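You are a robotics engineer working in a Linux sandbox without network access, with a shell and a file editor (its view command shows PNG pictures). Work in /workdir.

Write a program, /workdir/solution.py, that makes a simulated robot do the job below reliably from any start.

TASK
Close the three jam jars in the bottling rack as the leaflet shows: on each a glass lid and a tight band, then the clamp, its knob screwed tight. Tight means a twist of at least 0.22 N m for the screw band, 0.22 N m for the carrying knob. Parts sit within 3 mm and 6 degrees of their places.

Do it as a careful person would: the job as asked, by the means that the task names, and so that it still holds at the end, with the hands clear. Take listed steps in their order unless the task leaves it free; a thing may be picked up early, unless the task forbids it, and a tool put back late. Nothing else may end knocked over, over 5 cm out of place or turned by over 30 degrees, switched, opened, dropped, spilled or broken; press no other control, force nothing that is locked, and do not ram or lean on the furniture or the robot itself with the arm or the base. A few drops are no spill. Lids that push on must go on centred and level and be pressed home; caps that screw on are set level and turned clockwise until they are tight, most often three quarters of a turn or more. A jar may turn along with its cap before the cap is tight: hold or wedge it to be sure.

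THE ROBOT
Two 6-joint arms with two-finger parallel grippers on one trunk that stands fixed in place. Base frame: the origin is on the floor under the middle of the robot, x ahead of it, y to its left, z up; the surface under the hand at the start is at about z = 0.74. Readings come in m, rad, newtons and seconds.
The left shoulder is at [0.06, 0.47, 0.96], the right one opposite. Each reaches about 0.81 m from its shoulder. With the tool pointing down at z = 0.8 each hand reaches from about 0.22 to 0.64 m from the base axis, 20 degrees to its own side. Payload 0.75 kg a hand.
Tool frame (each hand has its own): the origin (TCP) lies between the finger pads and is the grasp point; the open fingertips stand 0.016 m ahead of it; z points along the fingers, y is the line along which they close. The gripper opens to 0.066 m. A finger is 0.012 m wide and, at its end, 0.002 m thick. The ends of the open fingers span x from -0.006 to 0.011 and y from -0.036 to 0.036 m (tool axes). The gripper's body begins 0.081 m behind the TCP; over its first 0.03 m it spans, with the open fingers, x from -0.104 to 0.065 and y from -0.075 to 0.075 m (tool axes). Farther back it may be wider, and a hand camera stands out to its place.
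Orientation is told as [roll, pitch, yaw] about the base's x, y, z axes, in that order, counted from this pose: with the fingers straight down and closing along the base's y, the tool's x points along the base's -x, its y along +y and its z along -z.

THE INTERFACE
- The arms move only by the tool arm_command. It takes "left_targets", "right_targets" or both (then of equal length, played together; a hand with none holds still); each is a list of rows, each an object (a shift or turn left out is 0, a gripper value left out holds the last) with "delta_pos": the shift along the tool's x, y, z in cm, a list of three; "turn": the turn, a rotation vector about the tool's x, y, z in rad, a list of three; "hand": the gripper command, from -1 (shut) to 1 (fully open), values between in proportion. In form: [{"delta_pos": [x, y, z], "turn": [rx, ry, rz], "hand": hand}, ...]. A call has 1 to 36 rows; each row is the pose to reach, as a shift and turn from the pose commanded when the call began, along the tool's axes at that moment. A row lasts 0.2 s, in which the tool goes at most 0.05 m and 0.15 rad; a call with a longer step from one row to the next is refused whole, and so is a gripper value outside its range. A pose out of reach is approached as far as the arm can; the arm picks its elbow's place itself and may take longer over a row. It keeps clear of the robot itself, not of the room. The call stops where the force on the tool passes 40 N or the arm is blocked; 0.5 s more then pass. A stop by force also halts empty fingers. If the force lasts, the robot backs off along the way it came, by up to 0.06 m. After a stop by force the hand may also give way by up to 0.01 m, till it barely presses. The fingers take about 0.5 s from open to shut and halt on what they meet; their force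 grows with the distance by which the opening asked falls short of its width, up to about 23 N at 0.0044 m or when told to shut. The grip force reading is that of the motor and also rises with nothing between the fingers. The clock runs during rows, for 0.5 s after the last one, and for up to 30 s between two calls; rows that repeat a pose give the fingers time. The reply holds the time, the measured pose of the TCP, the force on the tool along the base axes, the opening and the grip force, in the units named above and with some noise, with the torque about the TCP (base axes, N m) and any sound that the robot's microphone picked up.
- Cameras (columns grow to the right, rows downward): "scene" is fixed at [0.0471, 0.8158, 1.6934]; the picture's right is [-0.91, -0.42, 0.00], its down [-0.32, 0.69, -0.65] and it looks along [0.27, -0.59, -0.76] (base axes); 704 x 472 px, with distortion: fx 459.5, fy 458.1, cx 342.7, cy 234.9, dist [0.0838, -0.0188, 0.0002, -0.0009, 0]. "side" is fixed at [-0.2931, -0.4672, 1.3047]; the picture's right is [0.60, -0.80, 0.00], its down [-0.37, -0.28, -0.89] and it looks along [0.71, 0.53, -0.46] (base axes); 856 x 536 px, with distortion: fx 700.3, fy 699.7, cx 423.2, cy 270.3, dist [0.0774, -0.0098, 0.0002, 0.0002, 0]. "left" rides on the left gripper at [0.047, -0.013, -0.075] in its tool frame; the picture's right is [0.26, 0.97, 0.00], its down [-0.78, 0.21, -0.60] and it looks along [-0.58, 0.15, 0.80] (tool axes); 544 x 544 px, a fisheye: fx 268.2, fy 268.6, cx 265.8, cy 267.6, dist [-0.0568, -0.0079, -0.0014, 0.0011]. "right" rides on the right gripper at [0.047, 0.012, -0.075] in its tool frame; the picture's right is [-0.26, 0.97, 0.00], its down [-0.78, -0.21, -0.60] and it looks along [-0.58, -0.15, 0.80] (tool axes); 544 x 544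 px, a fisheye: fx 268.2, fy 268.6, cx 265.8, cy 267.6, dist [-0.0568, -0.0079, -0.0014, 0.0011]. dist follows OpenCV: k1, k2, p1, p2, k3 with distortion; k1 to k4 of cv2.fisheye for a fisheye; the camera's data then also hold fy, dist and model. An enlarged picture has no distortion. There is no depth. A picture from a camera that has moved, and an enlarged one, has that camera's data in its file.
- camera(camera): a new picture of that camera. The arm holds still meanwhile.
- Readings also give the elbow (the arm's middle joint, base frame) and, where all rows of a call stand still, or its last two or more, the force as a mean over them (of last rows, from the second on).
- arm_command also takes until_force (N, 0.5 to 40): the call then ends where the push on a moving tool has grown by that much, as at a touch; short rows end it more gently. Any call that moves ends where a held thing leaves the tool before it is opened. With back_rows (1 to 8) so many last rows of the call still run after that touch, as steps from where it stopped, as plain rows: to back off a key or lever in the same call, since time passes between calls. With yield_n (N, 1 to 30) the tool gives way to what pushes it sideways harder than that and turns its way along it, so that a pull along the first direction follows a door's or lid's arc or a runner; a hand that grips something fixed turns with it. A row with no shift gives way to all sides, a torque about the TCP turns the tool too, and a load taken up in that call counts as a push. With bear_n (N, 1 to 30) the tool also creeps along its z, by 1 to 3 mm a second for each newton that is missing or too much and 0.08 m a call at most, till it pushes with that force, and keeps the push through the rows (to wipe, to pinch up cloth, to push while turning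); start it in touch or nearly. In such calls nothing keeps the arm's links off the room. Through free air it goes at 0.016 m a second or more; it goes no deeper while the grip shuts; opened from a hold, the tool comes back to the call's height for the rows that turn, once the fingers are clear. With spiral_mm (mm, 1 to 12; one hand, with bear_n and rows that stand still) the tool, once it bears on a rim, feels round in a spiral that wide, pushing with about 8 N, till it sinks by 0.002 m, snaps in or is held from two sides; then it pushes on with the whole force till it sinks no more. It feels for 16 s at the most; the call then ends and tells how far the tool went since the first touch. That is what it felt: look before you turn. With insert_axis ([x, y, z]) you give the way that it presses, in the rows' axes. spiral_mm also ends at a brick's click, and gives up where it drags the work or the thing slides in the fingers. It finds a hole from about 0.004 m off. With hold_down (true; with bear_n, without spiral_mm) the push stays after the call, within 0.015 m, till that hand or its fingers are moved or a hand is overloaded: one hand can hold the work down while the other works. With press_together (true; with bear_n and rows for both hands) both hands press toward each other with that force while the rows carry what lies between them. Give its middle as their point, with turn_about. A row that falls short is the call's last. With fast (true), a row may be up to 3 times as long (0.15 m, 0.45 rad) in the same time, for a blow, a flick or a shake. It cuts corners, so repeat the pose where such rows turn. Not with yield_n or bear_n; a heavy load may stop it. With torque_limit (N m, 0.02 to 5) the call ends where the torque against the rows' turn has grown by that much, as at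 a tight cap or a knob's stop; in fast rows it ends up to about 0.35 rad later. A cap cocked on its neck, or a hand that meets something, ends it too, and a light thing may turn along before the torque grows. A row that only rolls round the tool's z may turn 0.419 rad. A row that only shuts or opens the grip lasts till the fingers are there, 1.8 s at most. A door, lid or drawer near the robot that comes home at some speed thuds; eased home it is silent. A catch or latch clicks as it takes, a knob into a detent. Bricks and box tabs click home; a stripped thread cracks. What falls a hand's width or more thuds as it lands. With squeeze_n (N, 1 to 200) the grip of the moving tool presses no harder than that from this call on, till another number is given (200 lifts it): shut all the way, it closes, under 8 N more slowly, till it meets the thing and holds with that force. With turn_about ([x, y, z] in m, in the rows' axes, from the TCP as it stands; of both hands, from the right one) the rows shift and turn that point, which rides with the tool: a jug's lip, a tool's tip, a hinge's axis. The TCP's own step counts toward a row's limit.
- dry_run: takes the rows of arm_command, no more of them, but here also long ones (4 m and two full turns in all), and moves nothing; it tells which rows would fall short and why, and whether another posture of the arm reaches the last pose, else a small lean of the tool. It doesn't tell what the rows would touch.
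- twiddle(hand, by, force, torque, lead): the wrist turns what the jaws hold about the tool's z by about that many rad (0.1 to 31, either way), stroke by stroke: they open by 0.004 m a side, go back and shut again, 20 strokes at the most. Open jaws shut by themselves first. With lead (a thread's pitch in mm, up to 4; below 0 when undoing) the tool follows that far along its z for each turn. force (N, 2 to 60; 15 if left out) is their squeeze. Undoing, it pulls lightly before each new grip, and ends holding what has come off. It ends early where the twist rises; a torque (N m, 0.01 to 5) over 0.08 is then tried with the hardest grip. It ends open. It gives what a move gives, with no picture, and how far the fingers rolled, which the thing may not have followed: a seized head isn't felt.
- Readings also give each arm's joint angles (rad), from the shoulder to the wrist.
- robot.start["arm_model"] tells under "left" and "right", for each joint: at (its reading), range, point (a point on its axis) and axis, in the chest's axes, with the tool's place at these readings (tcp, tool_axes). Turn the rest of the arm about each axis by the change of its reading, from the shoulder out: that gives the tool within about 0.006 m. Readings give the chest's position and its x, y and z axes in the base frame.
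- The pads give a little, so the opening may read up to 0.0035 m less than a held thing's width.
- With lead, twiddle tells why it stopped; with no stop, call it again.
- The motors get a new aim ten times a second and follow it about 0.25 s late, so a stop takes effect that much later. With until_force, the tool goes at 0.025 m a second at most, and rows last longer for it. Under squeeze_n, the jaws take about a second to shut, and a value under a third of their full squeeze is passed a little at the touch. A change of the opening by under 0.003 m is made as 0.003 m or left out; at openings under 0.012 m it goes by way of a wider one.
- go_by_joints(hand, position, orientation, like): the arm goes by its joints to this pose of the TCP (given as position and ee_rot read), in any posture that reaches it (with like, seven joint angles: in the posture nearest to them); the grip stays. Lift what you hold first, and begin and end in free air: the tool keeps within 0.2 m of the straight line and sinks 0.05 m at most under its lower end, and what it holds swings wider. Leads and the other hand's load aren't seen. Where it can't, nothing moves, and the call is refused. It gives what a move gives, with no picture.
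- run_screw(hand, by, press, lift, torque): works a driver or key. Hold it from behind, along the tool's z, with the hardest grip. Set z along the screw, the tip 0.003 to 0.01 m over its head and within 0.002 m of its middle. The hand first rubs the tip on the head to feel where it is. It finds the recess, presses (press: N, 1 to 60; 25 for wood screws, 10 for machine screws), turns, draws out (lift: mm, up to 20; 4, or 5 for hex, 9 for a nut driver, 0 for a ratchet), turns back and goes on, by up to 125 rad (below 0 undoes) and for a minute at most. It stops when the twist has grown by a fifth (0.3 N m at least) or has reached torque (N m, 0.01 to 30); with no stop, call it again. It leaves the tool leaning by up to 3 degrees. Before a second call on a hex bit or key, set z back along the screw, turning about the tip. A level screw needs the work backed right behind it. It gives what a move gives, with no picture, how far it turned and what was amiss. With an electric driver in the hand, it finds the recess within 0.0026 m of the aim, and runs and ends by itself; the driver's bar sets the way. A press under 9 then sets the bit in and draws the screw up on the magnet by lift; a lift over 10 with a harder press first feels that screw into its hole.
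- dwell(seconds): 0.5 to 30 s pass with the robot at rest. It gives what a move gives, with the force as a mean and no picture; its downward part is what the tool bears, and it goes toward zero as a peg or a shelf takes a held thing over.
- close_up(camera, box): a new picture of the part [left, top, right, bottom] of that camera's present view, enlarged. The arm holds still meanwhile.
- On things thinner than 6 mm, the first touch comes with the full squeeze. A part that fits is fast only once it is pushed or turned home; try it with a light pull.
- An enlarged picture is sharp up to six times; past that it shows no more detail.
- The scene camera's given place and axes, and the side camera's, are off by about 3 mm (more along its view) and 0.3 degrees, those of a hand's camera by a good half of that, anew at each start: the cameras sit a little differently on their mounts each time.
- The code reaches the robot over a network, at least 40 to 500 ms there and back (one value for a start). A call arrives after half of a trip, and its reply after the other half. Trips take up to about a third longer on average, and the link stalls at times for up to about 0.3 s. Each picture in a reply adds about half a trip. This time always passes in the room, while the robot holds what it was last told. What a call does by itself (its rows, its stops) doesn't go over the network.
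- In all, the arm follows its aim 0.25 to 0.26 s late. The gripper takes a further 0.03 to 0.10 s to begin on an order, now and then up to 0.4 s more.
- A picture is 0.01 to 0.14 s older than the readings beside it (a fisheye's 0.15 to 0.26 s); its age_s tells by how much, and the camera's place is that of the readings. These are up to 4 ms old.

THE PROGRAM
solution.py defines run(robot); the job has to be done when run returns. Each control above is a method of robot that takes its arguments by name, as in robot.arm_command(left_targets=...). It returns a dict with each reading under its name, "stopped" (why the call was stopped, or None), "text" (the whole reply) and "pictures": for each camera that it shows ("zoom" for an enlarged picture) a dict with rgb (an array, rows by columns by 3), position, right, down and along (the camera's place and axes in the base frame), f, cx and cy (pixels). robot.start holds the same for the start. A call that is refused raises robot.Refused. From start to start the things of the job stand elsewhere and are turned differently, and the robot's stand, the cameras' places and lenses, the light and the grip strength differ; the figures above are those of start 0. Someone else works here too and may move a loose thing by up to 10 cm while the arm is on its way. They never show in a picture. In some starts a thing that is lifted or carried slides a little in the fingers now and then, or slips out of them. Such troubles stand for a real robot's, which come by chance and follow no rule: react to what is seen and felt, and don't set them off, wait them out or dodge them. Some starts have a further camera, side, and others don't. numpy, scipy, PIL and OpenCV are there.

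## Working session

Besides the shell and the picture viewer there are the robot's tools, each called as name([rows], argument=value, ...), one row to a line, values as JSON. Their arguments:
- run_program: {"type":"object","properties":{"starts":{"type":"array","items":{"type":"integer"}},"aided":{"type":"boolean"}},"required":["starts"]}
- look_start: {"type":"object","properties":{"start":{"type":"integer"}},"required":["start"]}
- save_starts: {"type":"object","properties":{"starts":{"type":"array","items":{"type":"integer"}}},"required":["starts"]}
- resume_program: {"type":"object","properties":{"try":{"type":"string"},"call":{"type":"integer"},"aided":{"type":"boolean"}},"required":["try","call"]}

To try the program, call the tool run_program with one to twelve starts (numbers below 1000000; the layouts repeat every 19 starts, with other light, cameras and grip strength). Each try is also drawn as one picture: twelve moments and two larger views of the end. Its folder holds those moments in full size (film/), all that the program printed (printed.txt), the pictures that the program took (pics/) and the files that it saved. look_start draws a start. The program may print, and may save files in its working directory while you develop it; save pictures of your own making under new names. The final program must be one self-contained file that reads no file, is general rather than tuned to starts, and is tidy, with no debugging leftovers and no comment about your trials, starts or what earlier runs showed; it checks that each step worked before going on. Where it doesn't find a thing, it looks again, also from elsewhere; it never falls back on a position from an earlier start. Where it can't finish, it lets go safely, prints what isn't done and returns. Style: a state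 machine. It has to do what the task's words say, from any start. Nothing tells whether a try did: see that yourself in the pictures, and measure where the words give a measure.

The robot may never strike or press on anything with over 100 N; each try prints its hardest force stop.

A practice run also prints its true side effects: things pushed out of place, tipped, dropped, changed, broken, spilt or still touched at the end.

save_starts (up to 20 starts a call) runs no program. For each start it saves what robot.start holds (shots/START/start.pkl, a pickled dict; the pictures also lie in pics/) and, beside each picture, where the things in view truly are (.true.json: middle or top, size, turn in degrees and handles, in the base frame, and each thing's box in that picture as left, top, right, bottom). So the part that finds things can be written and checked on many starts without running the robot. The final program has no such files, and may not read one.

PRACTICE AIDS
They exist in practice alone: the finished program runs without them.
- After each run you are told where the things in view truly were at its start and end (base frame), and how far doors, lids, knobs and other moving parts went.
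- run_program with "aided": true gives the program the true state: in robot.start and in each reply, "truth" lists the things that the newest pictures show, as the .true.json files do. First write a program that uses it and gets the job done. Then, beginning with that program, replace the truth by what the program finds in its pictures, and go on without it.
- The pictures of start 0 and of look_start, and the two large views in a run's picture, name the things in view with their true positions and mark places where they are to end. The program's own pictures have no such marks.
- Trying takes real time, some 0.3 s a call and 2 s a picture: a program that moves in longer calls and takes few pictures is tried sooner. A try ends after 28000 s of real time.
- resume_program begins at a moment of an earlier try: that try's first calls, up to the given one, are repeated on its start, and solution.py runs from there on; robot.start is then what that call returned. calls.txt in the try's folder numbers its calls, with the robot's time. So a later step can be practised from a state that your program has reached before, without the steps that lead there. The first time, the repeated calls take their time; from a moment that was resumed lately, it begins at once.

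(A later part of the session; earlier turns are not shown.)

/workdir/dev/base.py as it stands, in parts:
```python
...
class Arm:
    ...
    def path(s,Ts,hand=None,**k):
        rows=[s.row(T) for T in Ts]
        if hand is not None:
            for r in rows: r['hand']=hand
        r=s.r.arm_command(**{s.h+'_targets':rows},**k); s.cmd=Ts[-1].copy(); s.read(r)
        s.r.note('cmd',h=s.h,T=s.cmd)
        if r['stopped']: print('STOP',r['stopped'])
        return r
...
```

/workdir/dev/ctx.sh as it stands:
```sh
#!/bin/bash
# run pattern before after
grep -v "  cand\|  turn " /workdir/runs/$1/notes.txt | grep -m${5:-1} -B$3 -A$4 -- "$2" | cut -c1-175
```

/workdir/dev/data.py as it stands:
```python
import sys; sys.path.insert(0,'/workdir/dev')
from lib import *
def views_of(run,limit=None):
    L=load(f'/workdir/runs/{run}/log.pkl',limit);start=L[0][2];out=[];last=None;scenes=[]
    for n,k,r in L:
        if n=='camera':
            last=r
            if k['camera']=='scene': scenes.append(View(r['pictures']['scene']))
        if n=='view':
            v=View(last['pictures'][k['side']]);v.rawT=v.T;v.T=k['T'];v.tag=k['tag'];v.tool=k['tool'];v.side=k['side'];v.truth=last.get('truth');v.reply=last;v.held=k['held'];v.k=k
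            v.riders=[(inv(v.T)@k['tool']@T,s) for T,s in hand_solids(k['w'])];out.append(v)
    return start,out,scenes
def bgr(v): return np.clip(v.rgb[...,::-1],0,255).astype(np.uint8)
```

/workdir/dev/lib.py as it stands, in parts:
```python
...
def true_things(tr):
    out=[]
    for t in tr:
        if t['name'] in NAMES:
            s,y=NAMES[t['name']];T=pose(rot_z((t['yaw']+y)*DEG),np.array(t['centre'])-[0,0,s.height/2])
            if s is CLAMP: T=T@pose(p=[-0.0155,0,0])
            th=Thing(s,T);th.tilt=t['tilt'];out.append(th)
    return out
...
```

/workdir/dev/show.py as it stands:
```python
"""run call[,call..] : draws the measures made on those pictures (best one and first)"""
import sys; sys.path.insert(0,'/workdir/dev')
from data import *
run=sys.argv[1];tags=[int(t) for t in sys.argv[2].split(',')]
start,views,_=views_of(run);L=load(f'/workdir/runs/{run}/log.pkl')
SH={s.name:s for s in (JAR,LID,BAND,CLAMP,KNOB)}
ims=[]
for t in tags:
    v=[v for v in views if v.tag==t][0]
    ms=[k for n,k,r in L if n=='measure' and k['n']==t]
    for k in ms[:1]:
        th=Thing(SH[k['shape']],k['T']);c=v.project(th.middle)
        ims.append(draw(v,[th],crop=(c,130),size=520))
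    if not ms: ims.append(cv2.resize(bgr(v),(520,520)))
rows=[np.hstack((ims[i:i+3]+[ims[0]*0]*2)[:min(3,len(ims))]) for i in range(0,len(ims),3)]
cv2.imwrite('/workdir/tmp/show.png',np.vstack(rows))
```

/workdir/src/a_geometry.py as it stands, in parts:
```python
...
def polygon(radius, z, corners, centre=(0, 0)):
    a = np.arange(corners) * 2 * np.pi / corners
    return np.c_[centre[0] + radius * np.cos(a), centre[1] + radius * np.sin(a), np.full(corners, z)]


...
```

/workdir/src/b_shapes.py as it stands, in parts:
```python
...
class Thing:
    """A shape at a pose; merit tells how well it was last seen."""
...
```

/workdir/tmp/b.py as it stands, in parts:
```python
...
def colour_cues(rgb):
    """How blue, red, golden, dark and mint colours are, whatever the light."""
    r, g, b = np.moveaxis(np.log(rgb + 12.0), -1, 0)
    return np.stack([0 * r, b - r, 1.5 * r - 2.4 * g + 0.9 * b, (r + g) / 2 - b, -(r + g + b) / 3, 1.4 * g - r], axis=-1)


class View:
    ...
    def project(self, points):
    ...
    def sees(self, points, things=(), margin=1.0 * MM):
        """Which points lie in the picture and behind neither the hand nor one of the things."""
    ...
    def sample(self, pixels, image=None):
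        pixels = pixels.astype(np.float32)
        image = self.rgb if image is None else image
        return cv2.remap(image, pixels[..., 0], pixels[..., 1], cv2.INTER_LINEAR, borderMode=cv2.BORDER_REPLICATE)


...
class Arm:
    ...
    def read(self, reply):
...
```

run_program(starts=[394,404,405,406,408,412,414,399,401,407,409,410], aided=true)

```text
start 394: the program ran to its end; ended at 1783 s after 771 calls; force stops 7, the hardest at 40 N; side effects: none; picture: runs/022_start394/film.png
truly, at the start (base frame, m): plum jam jar middle [0.339, 0.302, 0.777], turned -90.0 degrees; glass lid middle [0.36, 0.399, 0.747], turned -12.0 degrees; plum jam jar middle [0.71, 0.221, 0.783], turned 91.0 degrees; glass lid middle [0.456, 0.419, 0.754], turned 178.0 degrees; plum jam jar middle [0.649, 0.359, 0.789], turned -120.0 degrees; glass lid middle [0.518, 0.315, 0.759], turned 126.0 degrees; three-armed clamp middle [0.645, -0.106, 0.76], turned -170.0 degrees; screw band middle [0.356, -0.089, 0.75], turned -142.0 degrees; screw band middle [0.43, -0.15, 0.762], turned -90.0 degrees; screw band middle [0.35, -0.192, 0.75], turned -131.0 degrees; carrying knob middle [0.5, -0.126, 0.769], turned 149.0 degrees; bottling rack middle [0.495, 0.1, 0.814], turned -90.0 degrees; preserving board middle [0.535, 0.1, 0.746], turned -90.0 degrees; gingerbread wall middle [0.535, 0.345, 0.564], turned -90.0 degrees; gingerbread gable middle [0.59, 0.345, 0.587], turned -90.0 degrees
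truly, at the end (base frame, m): plum jam jar middle [0.465, 0.153, 0.799], turned -152.0 degrees; glass lid middle [0.466, 0.153, 0.837], turned -84.0 degrees; plum jam jar middle [0.465, 0.045, 0.799], turned -32.0 degrees; glass lid middle [0.466, 0.045, 0.837], turned -12.0 degrees; plum jam jar middle [0.558, 0.099, 0.799], turned -151.0 degrees; glass lid middle [0.558, 0.099, 0.837], turned 59.0 degrees; three-armed clamp middle [0.512, 0.099, 0.856], turned -90.0 degrees; screw band middle [0.558, 0.099, 0.836], turned 11.0 degrees; screw band middle [0.465, 0.153, 0.836], turned -104.0 degrees; screw band middle [0.465, 0.045, 0.836], turned 102.0 degrees; carrying knob middle [0.496, 0.099, 0.881], turned 136.0 degrees
truly, parts that move: linen top drawer slides from 0 (shut) to 230 (open) mm: 0 at the start, 0 to 0 on the way, 0 at the end
lower: the jar does not go down on its seat
lower: the jar does not go down on its seat
lower: the jar does not go down on its seat
the jars are closed and clamped

start 404: the program ran to its end; ended at 1709 s after 728 calls; force stops 0; side effects: none; picture: runs/022_start404/film.png
truly, at the start (base frame, m): plum jam jar middle [0.35, 0.303, 0.781], turned 143.0 degrees; glass lid middle [0.462, 0.421, 0.754], turned 141.0 degrees; plum jam jar middle [0.725, 0.223, 0.781], turned 92.0 degrees; glass lid middle [0.692, 0.384, 0.755], turned -115.0 degrees; plum jam jar middle [0.59, 0.389, 0.789], turned 104.0 degrees; glass lid middle [0.368, 0.412, 0.75], turned -42.0 degrees; three-armed clamp middle [0.594, -0.112, 0.76], turned -66.0 degrees; screw band middle [0.464, -0.219, 0.759], turned -163.0 degrees; screw band middle [0.455, -0.134, 0.762], turned 68.0 degrees; screw band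 middle [0.34, -0.062, 0.75], turned -39.0 degrees; carrying knob middle [0.386, -0.227, 0.757], turned 155.0 degrees; bottling rack middle [0.495, 0.1, 0.814], turned -90.0 degrees; preserving board middle [0.535, 0.1, 0.746], turned -90.0 degrees
truly, at the end (base frame, m): plum jam jar middle [0.465, 0.046, 0.799], turned -153.0 degrees; glass lid middle [0.557, 0.098, 0.837], turned 18.0 degrees; plum jam jar middle [0.465, 0.153, 0.799], turned 27.0 degrees; glass lid middle [0.464, 0.153, 0.837], turned -101.0 degrees; plum jam jar middle [0.558, 0.099, 0.799], turned 147.0 degrees; glass lid middle [0.464, 0.046, 0.837], turned 36.0 degrees; three-armed clamp middle [0.511, 0.099, 0.856], turned -90.0 degrees; screw band middle [0.465, 0.153, 0.836], turned -86.0 degrees; screw band middle [0.465, 0.046, 0.836], turned -66.0 degrees; screw band middle [0.558, 0.099, 0.836], turned 133.0 degrees; carrying knob middle [0.496, 0.099, 0.881], turned -177.0 degrees
truly, parts that move: linen top drawer slides from 0 (shut) to 230 (open) mm: 0 at the start, 0 to 0 on the way, 0 at the end
approach: the jar lies otherwise than it seemed
the jars are closed and clamped

start 405: the program ran to its end; ended at 1606 s after 753 calls; force stops 7, the hardest at 40 N; side effects: none; picture: runs/022_start405/film.png
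truly, at the start (base frame, m): plum jam jar middle [0.591, 0.234, 0.789], turned 1.0 degrees; glass lid middle [0.343, 0.339, 0.747], turned 153.0 degrees; plum jam jar middle [0.744, 0.209, 0.765], turned 94.0 degrees; glass lid middle [0.442, 0.369, 0.754], turned -104.0 degrees; plum jam jar middle [0.6, 0.337, 0.789], turned -48.0 degrees; glass lid middle [0.515, 0.268, 0.759], turned 39.0 degrees; three-armed clamp middle [0.618, -0.15, 0.76], turned -90.0 degrees; screw band middle [0.33, -0.18, 0.75], turned 156.0 degrees; screw band middle [0.503, -0.219, 0.762], turned 57.0 degrees; screw band middle [0.331, -0.097, 0.75], turned 159.0 degrees; carrying knob middle [0.404, 0.211, 0.769], turned -48.0 degrees; bottling rack middle [0.495, 0.05, 0.814], turned -90.0 degrees; preserving board middle [0.535, 0.05, 0.746], turned -90.0 degrees
truly, at the end (base frame, m): plum jam jar middle [0.558, 0.049, 0.799], turned -33.0 degrees; glass lid middle [0.464, -0.003, 0.837], turned 32.0 degrees; plum jam jar middle [0.465, 0.103, 0.799], turned 147.0 degrees; glass lid middle [0.465, 0.103, 0.837], turned 84.0 degrees; plum jam jar middle [0.464, -0.004, 0.799], turned -92.0 degrees; glass lid middle [0.557, 0.05, 0.837], turned 149.0 degrees; three-armed clamp middle [0.51, 0.049, 0.856], turned -91.0 degrees; screw band middle [0.465, 0.103, 0.836], turned -60.0 degrees; screw band middle [0.464, -0.004, 0.836], turned -82.0 degrees; screw band middle [0.558, 0.049, 0.836], turned -4.0 degrees; carrying knob middle [0.496, 0.049, 0.881], turned -134.0 degrees
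truly, parts that move: linen top drawer slides from 0 (shut) to 230 (open) mm: 0 at the start, 0 to 0 on the way, 0 at the end
approach: the lid is not where it was
the jars are closed and clamped

start 406: the program ran to its end; ended at 1654 s after 748 calls; force stops 3, the hardest at 40 N; side effects: none; picture: runs/022_start406/film.png
truly, at the start (base frame, m): plum jam jar middle [0.46, 0.265, 0.789], turned 73.0 degrees; glass lid middle [0.494, 0.369, 0.759], turned -11.0 degrees; plum jam jar middle [0.313, 0.285, 0.765], turned 173.0 degrees; glass lid middle [0.572, 0.384, 0.759], turned -115.0 degrees; plum jam jar middle [0.65, 0.193, 0.789], turned -10.0 degrees; glass lid middle [0.652, 0.269, 0.759], turned 105.0 degrees; three-armed clamp middle [0.618, -0.1, 0.76], turned -90.0 degrees; screw band middle [0.371, -0.123, 0.758], turned 170.0 degrees; screw band middle [0.436, -0.219, 0.759], turned 99.0 degrees; screw band middle [0.516, -0.22, 0.759], turned 137.0 degrees; carrying knob middle [0.357, -0.019, 0.757], turned -172.0 degrees; bottling rack middle [0.495, 0.1, 0.814], turned -90.0 degrees; preserving board middle [0.535, 0.1, 0.746], turned -90.0 degrees
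truly, at the end (base frame, m): plum jam jar middle [0.558, 0.099, 0.799], turned 27.0 degrees; glass lid middle [0.465, 0.047, 0.837], turned -7.0 degrees; plum jam jar middle [0.465, 0.153, 0.799], turned 87.0 degrees; glass lid middle [0.557, 0.099, 0.837], turned -85.0 degrees; plum jam jar middle [0.465, 0.046, 0.799], turned 27.0 degrees; glass lid middle [0.466, 0.154, 0.837], turned 43.0 degrees; three-armed clamp middle [0.51, 0.1, 0.856], turned -90.0 degrees; screw band middle [0.558, 0.099, 0.836], turned 7.0 degrees; screw band middle [0.465, 0.046, 0.836], turned 41.0 degrees; screw band middle [0.465, 0.153, 0.836], turned 128.0 degrees; carrying knob middle [0.496, 0.1, 0.881], turned 137.0 degrees
truly, parts that move: linen top drawer slides from 0 (shut) to 230 (open) mm: 0 at the start, 0 to 0 on the way, 0 at the end; linen second drawer slides from 0 (shut) to 230 (open) mm: 0 at the start, 0 to 0 on the way, 0 at the end
approach: the jar is not where it was
the jars are closed and clamped

start 408: the program ran to its end; ended at 1725 s after 761 calls; force stops 0; side effects: none; picture: runs/022_start408/film.png
truly, at the start (base frame, m): plum jam jar middle [0.478, 0.331, 0.789], turned 173.0 degrees; glass lid middle [0.457, 0.421, 0.754], turned 110.0 degrees; plum jam jar middle [0.745, 0.226, 0.765], turned 160.0 degrees; glass lid middle [0.582, 0.359, 0.759], turned 3.0 degrees; plum jam jar middle [0.664, 0.364, 0.789], turned 135.0 degrees; glass lid middle [0.4, 0.336, 0.759], turned -1.0 degrees; three-armed clamp middle [0.618, -0.1, 0.76], turned -90.0 degrees; screw band middle [0.432, -0.081, 0.762], turned 32.0 degrees; screw band middle [0.413, -0.194, 0.762], turned -68.0 degrees; screw band middle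 [0.515, -0.165, 0.762], turned -90.0 degrees; carrying knob middle [0.345, -0.134, 0.757], turned -177.0 degrees; bottling rack middle [0.495, 0.1, 0.814], turned -90.0 degrees; preserving board middle [0.535, 0.1, 0.746], turned -90.0 degrees
truly, at the end (base frame, m): plum jam jar middle [0.465, 0.154, 0.799], turned 148.0 degrees; glass lid middle [0.464, 0.046, 0.837], turned -70.0 degrees; plum jam jar middle [0.464, 0.046, 0.799], turned -33.0 degrees; glass lid middle [0.558, 0.1, 0.837], turned -72.0 degrees; plum jam jar middle [0.557, 0.1, 0.799], turned 148.0 degrees; glass lid middle [0.465, 0.153, 0.837], turned 25.0 degrees; three-armed clamp middle [0.51, 0.1, 0.856], turned -90.0 degrees; screw band middle [0.557, 0.1, 0.836], turned -116.0 degrees; screw band middle [0.464, 0.046, 0.836], turned 70.0 degrees; screw band middle [0.465, 0.154, 0.836], turned 78.0 degrees; carrying knob middle [0.496, 0.1, 0.881], turned -130.0 degrees
truly, parts that move: linen top drawer slides from 0 (shut) to 230 (open) mm: 0 at the start, 0 to 0 on the way, 0 at the end
carry: the jar has turned in the fingers
the jars are closed and clamped

start 412: the program ran to its end; ended at 1800 s after 748 calls; force stops 3, the hardest at 40 N; side effects: none; picture: runs/022_start412/film.png
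truly, at the start (base frame, m): plum jam jar middle [0.4, 0.244, 0.789], turned 93.0 degrees; glass lid middle [0.455, 0.421, 0.753], turned 1.0 degrees; plum jam jar middle [0.343, 0.361, 0.777], turned 165.0 degrees; glass lid middle [0.457, 0.315, 0.759], turned 54.0 degrees; plum jam jar middle [0.742, 0.224, 0.765], turned 21.0 degrees; glass lid middle [0.586, 0.265, 0.759], turned -110.0 degrees; three-armed clamp middle [0.64, -0.147, 0.76], turned 45.0 degrees; screw band middle [0.333, -0.08, 0.75], turned -107.0 degrees; screw band middle [0.369, -0.184, 0.757], turned 142.0 degrees; screw band middle [0.507, -0.148, 0.762], turned 112.0 degrees; carrying knob middle [0.428, -0.044, 0.769], turned -91.0 degrees; bottling rack middle [0.495, 0.1, 0.814], turned -90.0 degrees; preserving board middle [0.535, 0.1, 0.746], turned -90.0 degrees
truly, at the end (base frame, m): plum jam jar middle [0.557, 0.1, 0.799], turned 147.0 degrees; glass lid middle [0.558, 0.1, 0.837], turned -124.0 degrees; plum jam jar middle [0.464, 0.046, 0.799], turned 27.0 degrees; glass lid middle [0.465, 0.154, 0.837], turned 66.0 degrees; plum jam jar middle [0.464, 0.154, 0.799], turned 27.0 degrees; glass lid middle [0.463, 0.046, 0.837], turned -167.0 degrees; three-armed clamp middle [0.511, 0.1, 0.856], turned -90.0 degrees; screw band middle [0.557, 0.1, 0.836], turned 90.0 degrees; screw band middle [0.464, 0.154, 0.836], turned -103.0 degrees; screw band middle [0.464, 0.046, 0.836], turned -13.0 degrees; carrying knob middle [0.495, 0.1, 0.881], turned -133.0 degrees
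truly, parts that move: linen top drawer slides from 0 (shut) to 230 (open) mm: 0 at the start, 0 to 0 on the way, 0 at the end; linen second drawer slides from 0 (shut) to 230 (open) mm: 0 at the start, 0 to 0 on the way, 0 at the end
approach: the jar is not where it was
the jars are closed and clamped

start 414: the program ran to its end; ended at 1945 s after 894 calls; force stops 2, the hardest at 40 N; side effects: none; picture: runs/022_start414/film.png
truly, at the start (base frame, m): plum jam jar middle [0.35, 0.244, 0.782], turned 86.0 degrees; glass lid middle [0.599, 0.242, 0.759], turned 139.0 degrees; plum jam jar middle [0.524, 0.168, 0.789], turned 7.0 degrees; glass lid middle [0.352, 0.177, 0.747], turned 127.0 degrees; plum jam jar middle [0.753, 0.316, 0.765], turned 66.0 degrees; glass lid middle [0.657, 0.094, 0.759], turned -73.0 degrees; three-armed clamp middle [0.648, -0.183, 0.76], turned 92.0 degrees; screw band middle [0.341, -0.144, 0.75], turned -123.0 degrees; screw band middle [0.37, -0.321, 0.756], turned -161.0 degrees; screw band middle [0.509, -0.239, 0.762], turned -89.0 degrees; carrying knob middle [0.39, -0.241, 0.769], turned 138.0 degrees; bottling rack middle [0.495, 0.0, 0.814], turned -90.0 degrees; preserving board middle [0.535, 0.0, 0.746], turned -90.0 degrees
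truly, at the end (base frame, m): plum jam jar middle [0.465, -0.054, 0.799], turned -151.0 degrees; glass lid middle [0.557, -0.002, 0.837], turned 103.0 degrees; plum jam jar middle [0.558, -0.001, 0.799], turned 87.0 degrees; glass lid middle [0.464, -0.054, 0.837], turned 108.0 degrees; plum jam jar middle [0.465, 0.053, 0.799], turned 87.0 degrees; glass lid middle [0.465, 0.054, 0.837], turned -138.0 degrees; three-armed clamp middle [0.488, 0.013, 0.856], turned 31.0 degrees; screw band middle [0.465, -0.054, 0.836], turned 111.0 degrees; screw band middle [0.465, 0.053, 0.836], turned 149.0 degrees; screw band middle [0.558, -0.001, 0.836], turned 124.0 degrees; carrying knob middle [0.496, 0.0, 0.881], turned -135.0 degrees
truly, parts that move: linen top drawer slides from 0 (shut) to 230 (open) mm: 0 at the start, 0 to 0 on the way, 0 at the end
approach: the jar is not where it was
grasp: the fingers do not get down to the clamp
grasp: the fingers do not get down to the clamp
lower: the knob does not go down on its seat
the jars are closed and clamped

start 399: the program ran to its end; ended at 1877 s after 789 calls; force stops 6, the hardest at 40 N; side effects: none; picture: runs/022_start399/film.png
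truly, at the start (base frame, m): plum jam jar middle [0.352, 0.191, 0.782], turned 23.0 degrees; glass lid middle [0.693, 0.294, 0.755], turned 69.0 degrees; plum jam jar middle [0.644, 0.095, 0.789], turned 172.0 degrees; glass lid middle [0.537, 0.152, 0.759], turned 76.0 degrees; plum jam jar middle [0.503, 0.268, 0.789], turned 141.0 degrees; glass lid middle [0.377, 0.277, 0.755], turned -9.0 degrees; three-armed clamp middle [0.66, -0.244, 0.76], turned 87.0 degrees; screw band middle [0.438, -0.224, 0.762], turned 98.0 degrees; screw band middle [0.346, -0.278, 0.75], turned 73.0 degrees; screw band middle [0.526, -0.169, 0.762], turned 136.0 degrees; carrying knob middle [0.357, -0.171, 0.757], turned -166.0 degrees; bottling rack middle [0.495, 0.0, 0.814], turned -90.0 degrees; preserving board middle [0.535, 0.0, 0.746], turned -90.0 degrees
truly, at the end (base frame, m): plum jam jar middle [0.465, 0.053, 0.799], turned -33.0 degrees; glass lid middle [0.464, 0.053, 0.837], turned 99.0 degrees; plum jam jar middle [0.464, -0.054, 0.799], turned -153.0 degrees; glass lid middle [0.464, -0.054, 0.837], turned 139.0 degrees; plum jam jar middle [0.557, -0.001, 0.799], turned -153.0 degrees; glass lid middle [0.558, 0.0, 0.837], turned 157.0 degrees; three-armed clamp middle [0.487, -0.013, 0.856], turned 148.0 degrees; screw band middle [0.464, -0.054, 0.836], turned -132.0 degrees; screw band middle [0.465, 0.053, 0.836], turned -83.0 degrees; screw band middle [0.557, -0.001, 0.836], turned -117.0 degrees; carrying knob middle [0.495, 0.0, 0.881], turned -132.0 degrees
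approach: the jar is not where it was
the jars are closed and clamped

start 401: the program ran to its end; ended at 2364 s after 840 calls; force stops 3, the hardest at 40 N; side effects: none; picture: runs/022_start401/film.png
truly, at the start (base frame, m): plum jam jar middle [0.71, 0.202, 0.783], turned -14.0 degrees; glass lid middle [0.375, 0.28, 0.754], turned -169.0 degrees; plum jam jar middle [0.601, 0.279, 0.789], turned 158.0 degrees; glass lid middle [0.458, 0.239, 0.759], turned -13.0 degrees; plum jam jar middle [0.436, 0.398, 0.789], turned 1.0 degrees; glass lid middle [0.336, 0.374, 0.747], turned 125.0 degrees; three-armed clamp middle [0.618, -0.1, 0.76], turned -90.0 degrees; screw band middle [0.331, -0.052, 0.75], turned -134.0 degrees; screw band middle [0.332, -0.148, 0.75], turned 48.0 degrees; screw band middle [0.483, -0.125, 0.762], turned 75.0 degrees; carrying knob middle [0.608, -0.208, 0.769], turned 104.0 degrees; bottling rack middle [0.495, 0.1, 0.814], turned -90.0 degrees; preserving board middle [0.535, 0.1, 0.746], turned -90.0 degrees; pointed tree half middle [0.39, -0.168, 0.579], turned -90.0 degrees
truly, at the end (base frame, m): plum jam jar middle [0.464, 0.046, 0.799], turned 27.0 degrees; glass lid middle [0.465, 0.046, 0.837], turned -83.0 degrees; plum jam jar middle [0.557, 0.1, 0.799], turned 147.0 degrees; glass lid middle [0.557, 0.099, 0.837], turned 50.0 degrees; plum jam jar middle [0.464, 0.153, 0.799], turned -93.0 degrees; glass lid middle [0.464, 0.153, 0.837], turned 44.0 degrees; three-armed clamp middle [0.487, 0.113, 0.856], turned 31.0 degrees; screw band middle [0.557, 0.1, 0.836], turned 36.0 degrees; screw band middle [0.464, 0.153, 0.836], turned 179.0 degrees; screw band middle [0.464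, 0.046, 0.836], turned -156.0 degrees; carrying knob middle [0.608, -0.208, 0.769], turned 104.0 degrees
truly, parts that move: linen top drawer slides from 0 (shut) to 230 (open) mm: 0 at the start, 0 to 0 on the way, 0 at the end
inspect: the lid sits badly
grasp: the clamp has slipped out of the fingers
carry: the clamp has turned in the fingers
approach: the knob is not where it was
approach: the knob is not where it was
approach: the knob is not where it was
choose: no hand can get at the knob
choose: no hand can get at the knob
choose: no hand can get at the knob
approach: the knob is not where it was
approach: the knob is not where it was
choose: no hand can get at the knob
choose: no hand can get at the knob
not done: knob

start 407: the program ran to its end; ended at 1240 s after 314 calls; force stops 0; side effects: none; picture: runs/022_start407/film.png
truly, at the start (base frame, m): plum jam jar middle [0.342, 0.145, 0.777], turned 160.0 degrees; glass lid middle [0.446, 0.253, 0.759], turned -134.0 degrees; plum jam jar middle [0.665, 0.141, 0.789], turned 164.0 degrees; glass lid middle [0.35, 0.309, 0.747], turned -109.0 degrees; plum jam jar middle [0.633, 0.296, 0.789], turned -153.0 degrees; glass lid middle [0.452, 0.138, 0.759], turned -16.0 degrees; three-armed clamp middle [0.646, -0.211, 0.76], turned 10.0 degrees; screw band middle [0.433, -0.307, 0.762], turned 54.0 degrees; screw band middle [0.331, -0.112, 0.75], turned -111.0 degrees; screw band middle [0.405, -0.22, 0.762], turned 113.0 degrees; carrying knob middle [0.477, -0.163, 0.769], turned -47.0 degrees; bottling rack middle [0.495, 0.0, 0.814], turned -90.0 degrees; preserving board middle [0.535, 0.0, 0.746], turned -90.0 degrees
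truly, at the end (base frame, m): plum jam jar middle [0.557, 0.001, 0.799], turned 90.0 degrees; glass lid middle [0.446, 0.253, 0.759], turned -134.0 degrees; plum jam jar middle [0.465, -0.054, 0.799], turned -150.0 degrees; glass lid middle [0.35, 0.309, 0.747], turned -109.0 degrees; plum jam jar middle [0.64, 0.009, 0.777], turned 110.0 degrees; glass lid middle [0.452, 0.138, 0.759], turned -16.0 degrees; three-armed clamp middle [0.646, -0.211, 0.76], turned 10.0 degrees; screw band middle [0.433, -0.307, 0.762], turned 54.0 degrees; screw band middle [0.331, -0.112, 0.75], turned -111.0 degrees; screw band middle [0.405, -0.22, 0.762], turned 113.0 degrees; carrying knob middle [0.477, -0.163, 0.769], turned -47.0 degrees
carry: the jar has slipped out of the fingers
choose: no hand can get at the jar
choose: no hand can get at the jar
choose: no hand can get at the jar
choose: no hand can get at the jar
choose: no hand can get at the jar
choose: no hand can get at the jar
choose: no hand can get at the jar
choose: no hand can get at the jar
choose: no hand can get at the jar
choose: no hand can get at the jar
choose: no hand can get at the jar
choose: no hand can get at the jar
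choose: no hand can get at the jar
choose: no hand can get at the jar
choose: no hand can get at the jar
choose: no hand can get at the jar
choose: no hand can get at the jar
choose: no hand can get at the jar
not done: jar, lid, lid, lid, band, band, band, clamp, knob

start 409: the program ran to its end; ended at 1781 s after 798 calls; force stops 1, the hardest at 40 N; side effects: none; picture: runs/022_start409/film.png
truly, at the start (base frame, m): plum jam jar middle [0.537, 0.249, 0.789], turned 126.0 degrees; glass lid middle [0.646, 0.092, 0.759], turned -88.0 degrees; plum jam jar middle [0.552, 0.091, 0.789], turned 96.0 degrees; glass lid middle [0.539, 0.162, 0.759], turned -87.0 degrees; plum jam jar middle [0.333, 0.146, 0.777], turned 66.0 degrees; glass lid middle [0.626, 0.205, 0.759], turned -77.0 degrees; three-armed clamp middle [0.618, -0.25, 0.76], turned -90.0 degrees; screw band middle [0.429, -0.247, 0.762], turned -95.0 degrees; screw band middle [0.33, -0.246, 0.75], turned -144.0 degrees; screw band middle [0.353, -0.328, 0.75], turned -101.0 degrees; carrying knob middle [0.512, -0.29, 0.769], turned 149.0 degrees; bottling rack middle [0.495, -0.05, 0.814], turned -90.0 degrees; preserving board middle [0.535, -0.05, 0.746], turned -90.0 degrees
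truly, at the end (base frame, m): plum jam jar middle [0.461, 0.003, 0.799], turned 149.0 degrees; glass lid middle [0.463, -0.103, 0.837], turned -166.0 degrees; plum jam jar middle [0.463, -0.104, 0.799], turned 28.0 degrees; glass lid middle [0.554, -0.049, 0.837], turned 35.0 degrees; plum jam jar middle [0.554, -0.049, 0.799], turned 29.0 degrees; glass lid middle [0.461, 0.004, 0.837], turned -100.0 degrees; three-armed clamp middle [0.507, -0.05, 0.856], turned -90.0 degrees; screw band middle [0.554, -0.049, 0.836], turned 126.0 degrees; screw band middle [0.461, 0.003, 0.836], turned 146.0 degrees; screw band middle [0.463, -0.104, 0.836], turned 171.0 degrees; carrying knob middle [0.493, -0.05, 0.881], turned 152.0 degrees
lower: the knob does not go down on its seat
the jars are closed and clamped

start 410: the program ran to its end; ended at 1882 s after 751 calls; force stops 2, the hardest at 40 N; side effects: none; picture: runs/022_start410/film.png
truly, at the start (base frame, m): plum jam jar middle [0.52, 0.21, 0.789], turned -90.0 degrees; glass lid middle [0.399, -0.098, 0.759], turned 54.0 degrees; plum jam jar middle [0.649, 0.21, 0.789], turned 165.0 degrees; glass lid middle [0.368, 0.302, 0.75], turned 167.0 degrees; plum jam jar middle [0.636, 0.351, 0.789], turned -168.0 degrees; glass lid middle [0.437, 0.318, 0.759], turned 55.0 degrees; three-armed clamp middle [0.639, -0.189, 0.76], turned 108.0 degrees; screw band middle [0.332, -0.214, 0.75], turned 16.0 degrees; screw band middle [0.439, -0.251, 0.762], turned -165.0 degrees; screw band middle [0.515, -0.162, 0.762], turned 1.0 degrees; carrying knob middle [0.406, -0.17, 0.769], turned 98.0 degrees; bottling rack middle [0.495, 0.05, 0.814], turned -90.0 degrees; preserving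 board middle [0.535, 0.05, 0.746], turned -90.0 degrees
truly, at the end (base frame, m): plum jam jar middle [0.465, -0.004, 0.799], turned -93.0 degrees; glass lid middle [0.464, -0.004, 0.837], turned 4.0 degrees; plum jam jar middle [0.465, 0.103, 0.799], turned 87.0 degrees; glass lid middle [0.464, 0.103, 0.837], turned 57.0 degrees; plum jam jar middle [0.558, 0.049, 0.799], turned 147.0 degrees; glass lid middle [0.558, 0.049, 0.837], turned 111.0 degrees; three-armed clamp middle [0.488, 0.036, 0.856], turned 150.0 degrees; screw band middle [0.465, 0.103, 0.836], turned -119.0 degrees; screw band middle [0.558, 0.049, 0.836], turned -165.0 degrees; screw band middle [0.465, -0.004, 0.836], turned -126.0 degrees; carrying knob middle [0.496, 0.05, 0.881], turned 136.0 degrees
truly, parts that move: linen top drawer slides from 0 (shut) to 230 (open) mm: 0 at the start, 0 to 0 on the way, 0 at the end
approach: the jar is not where it was
the jars are closed and clamped
```

```bash
cd /workdir; grep -n "knob" runs/022_start401/notes.txt | grep -v "fallen\|cand knob.* 0\.[012][0-9] knob" | cut -c1-190 | head -30; echo; dev/ctx.sh 022_start407 "slipped out" 14 14
```

```text
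33:  cand knob (608 -212 778) 0.51 0.68 knob(610 -216 769) t0 <err(1.6 -8.1 -0.1) t0>
707: route knob(610 -216 769) t0 <err(2.0 -3.1 -0.1) t0> 3.25 right h21 lean54 (305 95 740)
710:  measure n73 q0.33 x1.2 (0.0 1.3 -2.2 -3.9 -1.9 -26) knob(610 -215 767) t0 <err(2.0 -1.9 -2.3) t0>
711:!!! SETBACK the knob is not where it was
719:  cand knob (610 -212 778) 0.61 0.68 knob(608 -213 769) t0 <err(0.3 0.2 -0.3) t0>
720:  either 0.68 knob(608 -213 769) t0 <err(0.3 0.2 -0.3) t0> 0.61 knob(610 -214 773) t179 <err(2.8 -1.3 4.0) t0>
722: route knob(608 -213 769) t0 <err(0.3 0.2 -0.3) t0> 3.12 right h21 lean48 (495 95 871)
725:  measure n73 q0.35 x0.5 (0.8 -1.0 -0.7 -7.7 -11.8 22) knob(609 -214 768) t1 <err(1.1 -0.8 -1.0) t0>
726:!!! SETBACK the knob is not where it was
733:  cand knob (604 -212 778) 0.50 0.74 knob(608 -213 769) t0 <err(0.3 0.2 -0.3) t0>
734:  either 0.74 knob(608 -213 769) t0 <err(0.3 0.2 -0.3) t0> 0.55 knob(611 -213 774) t177 <err(3.5 -0.6 4.5) t0>
736: route knob(608 -213 769) t0 <err(0.3 0.2 -0.3) t0> 3.10 right h21 lean48 (495 95 871)
739:  measure n73 q0.35 x0.4 (0.8 -1.2 -0.6 -9.3 -6.4 -2.1) knob(609 -214 768) t1 <err(1.1 -1.0 -0.9) t0>
740:!!! SETBACK the knob is not where it was
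747:  cand knob (782 -132 766) 0.50 0.33 knob(786 -122 766) t91 <err(179 91 -3.2) t0>
748:  cand knob (610 -206 778) 0.49 0.38 knob(608 -214 769) t0 <err(0.4 -1.2 -0.1) t0>
750:  cand knob (806 -32 766) 0.41 0.30 knob(819 -23 762) t89 <err(212 190 -6.8) t0>
751:  cand knob (794 -104 766) 0.38 0.33 knob(793 -118 759) t92 <err(185 95 -9.7) t0>
755:  cand knob (566 52 778) 0.27 0.35 knob(567 58 770) t89 <err(-41 271 0.8) t0>
760:  cand knob (830 28 766) 0.24 0.38 knob(836 36 758) t91 <err(228 249 -10.9) t0>
766:  either 0.44 knob(784 -126 767) t29 <err(177 87 -1.7) t0> 0.34 knob(785 -122 770) t151 <err(177 91 1.5) t0>
772:  cand knob (782 -132 766) 0.51 0.33 knob(786 -122 766) t91 <err(179 91 -3.2) t0>
773:  cand knob (610 -206 778) 0.44 0.38 knob(608 -214 769) t0 <err(0.4 -1.2 -0.1) t0>
779:  cand knob (794 -104 766) 0.32 0.33 knob(793 -118 759) t92 <err(185 95 -9.7) t0>
783:  cand knob (566 52 778) 0.27 0.31 knob(574 59 770) t90 <err(-34 272 1.3) t0>
792:  either 0.44 knob(784 -126 767) t29 <err(177 87 -1.7) t0> 0.34 knob(785 -122 770) t151 <err(177 91 1.5) t0>
798:  cand knob (784 -118 766) 0.56 0.33 knob(786 -121 765) t91 <err(179 91 -3.6) t0>
815:  either 0.52 knob(557 77 780) t107 <err(-51 289 11.5) t0> 0.47 knob(559 76 780) t73 <err(-48 289 11.4) t0>
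817: route knob(557 77 780) t107 <err(-51 289 11.5) t0> inf
818:!!! SETBACK no hand can get at the knob

 route jar(630 301 789) t0 <err(-1.6 1.2 0.0) t0 y-0.6> 1.57 left h63 lean36 (556 4.1 762)
APPROACH t=134 #39
 look #41 (0.1 -0.0 -0.0 0.1 -0.0 -0.3)  rack n0 q0.00 x0 board n22 q0.61 x0
  measure n200 q0.49 x0.1 (-0.5 -0.3 -0.0 -1.2 -0.1 10.3) jar(630 301 789) t0 <err(-2.1 0.9 -0.0) t0 y0.0>
GRASP t=169 #41
  settle (0.3 0.0 -1.4) #44
  down (-0.3 -0.0 0.2) (2.3 -1.2 5.0)
  settle (-0.3 -0.0 0.2) #45
  shut 42.30 (1.2 0.0 0.1) jar(630 301 789) t0 <err(-2.1 0.9 -0.0) t1 y1.0>
 look #48 (0.0 -0.0 -0.0 0.0 -0.0 -0.0)  rack n0 q0.00 x0 board n21 q0.59 x0
  measure n187 q0.54 x0.9 (-0.4 0.8 0.3 2.8 9.0 -11.2) jar(628 300 814) t1 <err(-2.5 0.6 0.7) t1 y0.5>
CARRY t=178 #48
  place cost 0.49 (556 4.1 762)
 ## 49 arm_command heard: thud | stopped in row 18 (left hand): the held thing left the tool; the commanded pose is now the measured one
!!! SETBACK the jar has slipped out of the fingers
RECOVER t=184 #49
   resync #52
CHOOSE t=190 #54
SEARCH t=190 #54
 look #56 (0.3 0.0 -0.1 -0.3 -0.3 -0.1)  rack n320 q0.55 x0 board n110 q0.70 x1
 look #58 (0.1 0.1 0.0 -0.6 -0.0 0.3)  rack n340 q0.53 x0 board n139 q0.76 x1
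 look #60 (-0.0 0.1 -0.1 0.6 0.3 0.0)  rack n362 q0.56 x0 board n128 q0.72 x0
  either 0.39 jar(640 14.1 777) t89 <err(0.9 1.4 -0.2) t90> 0.16 jar(635 11.5 774) t88 <err(-4.0 -1.2 -2.9) t90>
CHOOSE t=202 #60
 route jar(340 148 777) t0 <err(-1.2 -0.6 0.1) t0 y1.1> 1.78 right h63 lean36 (556 4.2 762)
APPROACH t=202 #60
 look #63 (0.1 -0.0 0.3 0.8 0.2 -0.3)  rack n44 q0.52 x0 board n37 q0.58 x0
  measure n200 q0.47 x0.3 (0.0 -0.7 0.7 -0.1 -2.8 -22) jar(340 147 778) t0 <err(-1.2 -1.3 0.8) t0 y-0.1>
GRASP t=244 #63
```

```bash
cd /workdir; sed -n '709p;724p;743,746p' runs/022_start401/notes.txt; T=$(sed -n '709p;724p;745p' runs/022_start401/notes.txt | grep -o '#[0-9]*' | tr -d '#' | paste -sd,); python3 dev/show.py 022_start401 $T; cp tmp/show.png tmp/s1.png; python3 dev/show.py 022_start407 56,58,60; python3 -c "
import cv2,numpy as np
cv2.imwrite('tmp/show.png',np.vstack([cv2.imread('tmp/s1.png'),cv2.imread('tmp/show.png')]))"; grep "END real" runs/022*/notes.txt | cut -d: -f2 | paste -sd' '
```

```text
 look #625 (-0.1 -0.4 1.8 -1.6 -1.0 1.1)  rack n0 q0.00 x0 board n30 q0.56 x3
 look #637 (0.1 -0.1 0.5 -0.3 -0.4 0.4)  rack n0 q0.00 x0 board n33 q0.61 x1
SEARCH t=1374 #653
 look #656 (-0.1 -0.1 0.0 -0.2 0.0 0.5)  rack n88 q0.45 x1 board n140 q0.66 x1
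 look #658 (-0.1 0.0 0.2 -0.2 0.8 0.6)  rack n279 q0.46 x1 board n142 q0.61 x1
 look #660 (0.1 0.0 0.1 -0.7 -0.8 -0.2)  rack n692 q0.45 x3 board n157 q0.51 x4
END real 4100 s, clock 1783 END real 4083 s, clock 1876 END real 6775 s, clock 2364 END real 4229 s, clock 1709 END real 4012 s, clock 1606 END real 3990 s, clock 1654 END real 4295 s, clock 1240 END real 4161 s, clock 1725 END real 4154 s, clock 1781 END real 4145 s, clock 1881 END real 4277 s, clock 1800 END real 4283 s, clock 1945
```

View /workdir/tmp/show.png

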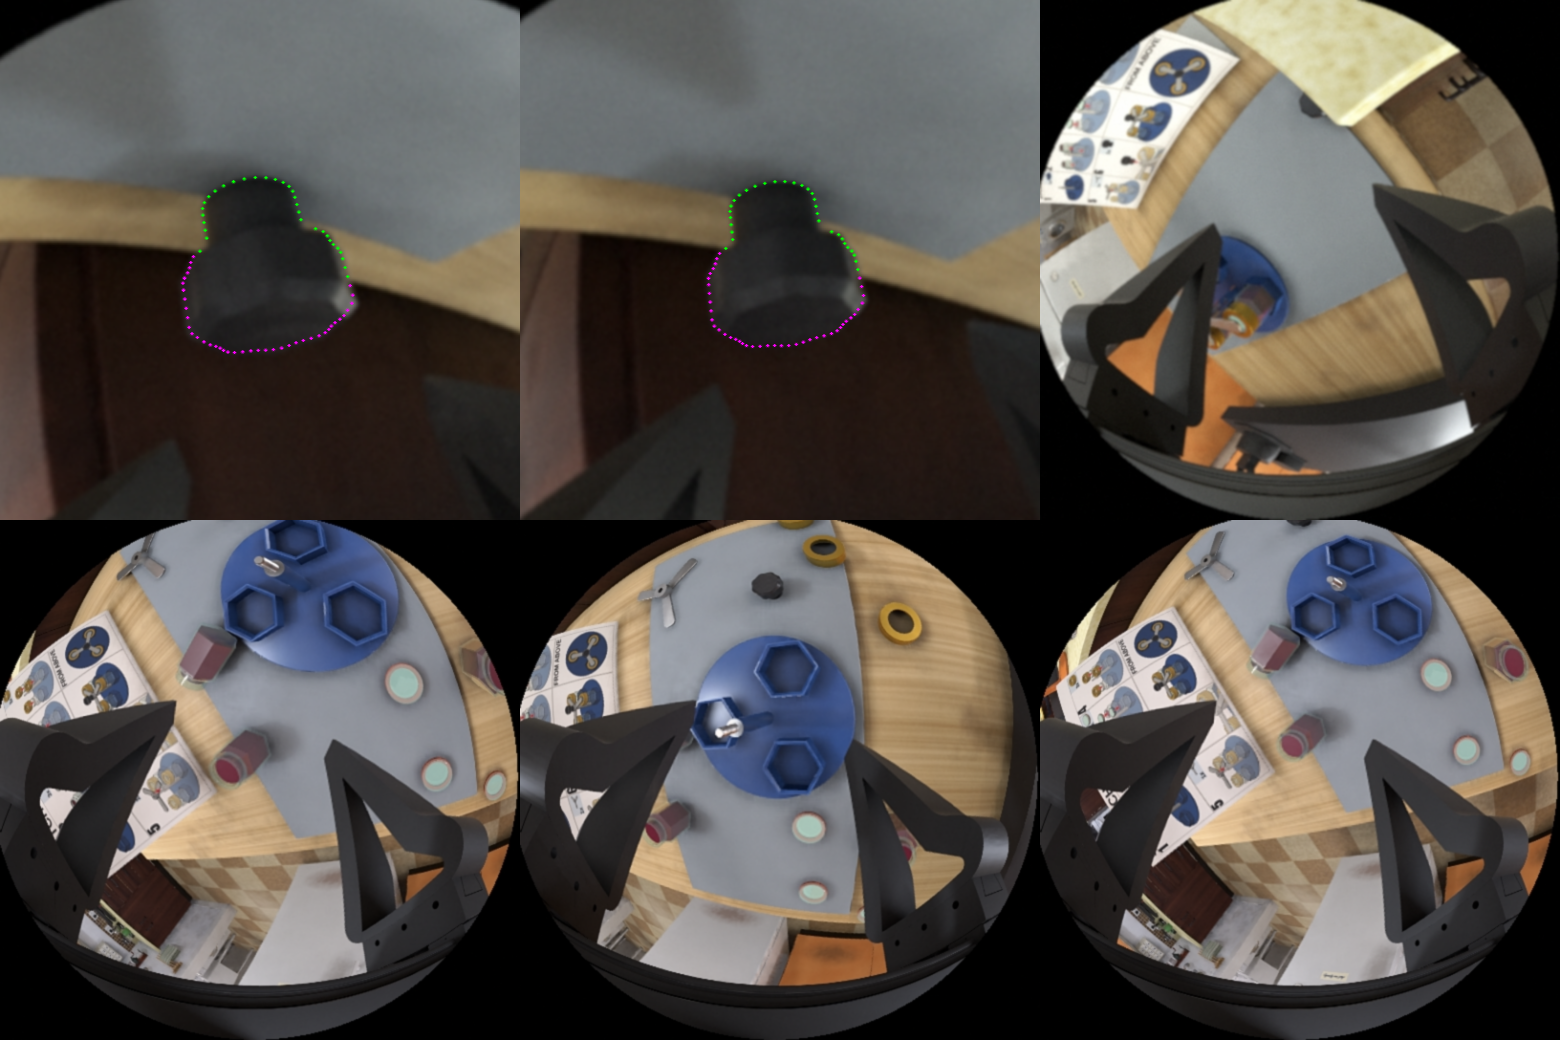

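```bash
cd /workdir
cat > dev/knobcol.py <<'E'
import sys,re; sys.path.insert(0,'/workdir/dev')
from data import *
for run in sys.argv[1:]:
    start,views,_=views_of(run);A=[];F=[]
    false=[np.array(list(map(float,m[2].split())))*MM for m in re.finditer(r'cand knob .*? (0\.(?:2[4-9]|[3-9]\d)) knob\((.*?)\) t\d+ <err\((.*?)\)',open(f'/workdir/runs/{run}/notes.txt').read()) if np.abs(list(map(float,m[3].split()))).max()>30][:12]
    def col(v,p):
        pts=p+np.vstack([polygon(.011,0,10),polygon(.005,0,5)])
        c=v.sample(v.project(pts[None]))[0];q=colour_cues(c)
        return np.median(c.mean(1)),np.median(q[:,BLUE]),np.percentile(c.mean(1),75),np.percentile(np.abs(q[:,BLUE]),75)
    for v in views[3:]:
        tr=true_things(v.truth);rk=[t for t in tr if t.shape is RACK]
        if not rk: continue
        off=Thing(RACK,v.k['rack']).middle-rk[0].middle;oth=[o for o in tr if o.shape not in(BOARD,KNOB)]
        for t in tr:
            p=t.middle+off+UP*.009
            if t.shape is KNOB and t.tilt<10 and np.linalg.norm(v.T[:3,3]-p)<.4 and v.sees(p+polygon(.015,0,8),oth,.003).all(): A.append(col(v,p))
        for p in false:
            if np.linalg.norm(v.T[:3,3]-p)<.45 and v.sees(p[None],oth).all(): F.append(col(v,p))
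    pr=lambda A:np.percentile(A,[2,50,98],axis=0).T.round(2).tolist() if A else ''
    ok=lambda A:np.mean([(a[0]<95 and abs(a[1])<.25) for a in A]).round(2) if A else ''
    print(run[4:],len(A),pr(A)[:2],ok(A),'false',len(F),ok(F));del views
E
timeout 570 python3 dev/knobcol.py $(cd runs; ls -d 022* 021* 020*)
```

```text
start381 24 [[34.86, 44.9, 74.3], [-0.1, -0.07, -0.05]] 1.0 false 27 0.0
start383 62 [[44.36, 55.36, 77.19], [-0.04, -0.01, 0.05]] 1.0 false 164 0.02
start384 57 [[41.92, 58.2, 95.06], [-0.21, -0.15, -0.08]] 0.96 false 31 0.0
start390 50 [[35.68, 49.28, 65.4], [-0.05, 0.0, 0.04]] 1.0 false 0 
start397 20 [[39.14, 58.51, 71.4], [-0.04, 0.01, 0.03]] 1.0 false 0 
start398 33 [[42.56, 53.88, 78.17], [-0.13, -0.1, -0.07]] 1.0 false 0 
start0 20 [[58.83, 77.17, 140.3], [-0.08, 0.01, 0.04]] 0.8 false 162 0.0
start1 15 [[46.37, 53.49, 79.05], [-0.08, 0.01, 0.02]] 1.0 false 0 
start3 12 [[61.8, 72.83, 103.6], [-0.13, -0.04, 0.04]] 0.83 false 45 0.29
start4 14 [[37.79, 53.74, 89.31], [-0.19, -0.13, -0.01]] 0.93 false 11 0.0
start394 56 [[47.0, 70.13, 102.27], [-0.13, -0.08, -0.0]] 0.96 false 0 
start399 18 [[43.65, 58.0, 108.48], [-0.23, -0.18, -0.16]] 0.94 false 17 0.0
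start401 45 [[36.86, 58.39, 197.54], [-0.25, -0.0, 0.05]] 0.89 false 564 0.01
start404 16 [[37.74, 56.29, 75.25], [-0.07, 0.04, 0.07]] 1.0 false 0 
start405 36 [[42.87, 54.48, 93.89], [-0.15, -0.04, 0.01]] 0.97 false 0 
start406 32 [[45.57, 64.4, 104.84], [-0.09, -0.05, 0.02]] 0.94 false 0 
start407 18 [[43.93, 56.22, 86.25], [-0.02, 0.0, 0.08]] 1.0 false 0 
start408 16 [[41.43, 54.77, 93.06], [-0.18, -0.1, -0.05]] 0.94 false 0 
start409 23 [[33.16, 49.28, 68.73], [-0.07, 0.04, 0.09]] 1.0 false 0 
start410 31 [[35.9, 53.34, 71.51], [-0.06, -0.0, 0.05]] 1.0 false 0 
start412 27 [[57.32, 72.4, 104.51], [-0.1, -0.05, -0.0]] 0.96 false 0 
start414 18 [[41.98, 57.02, 135.89], [-0.19, -0.0, 0.03]] 0.94 false 0 
```

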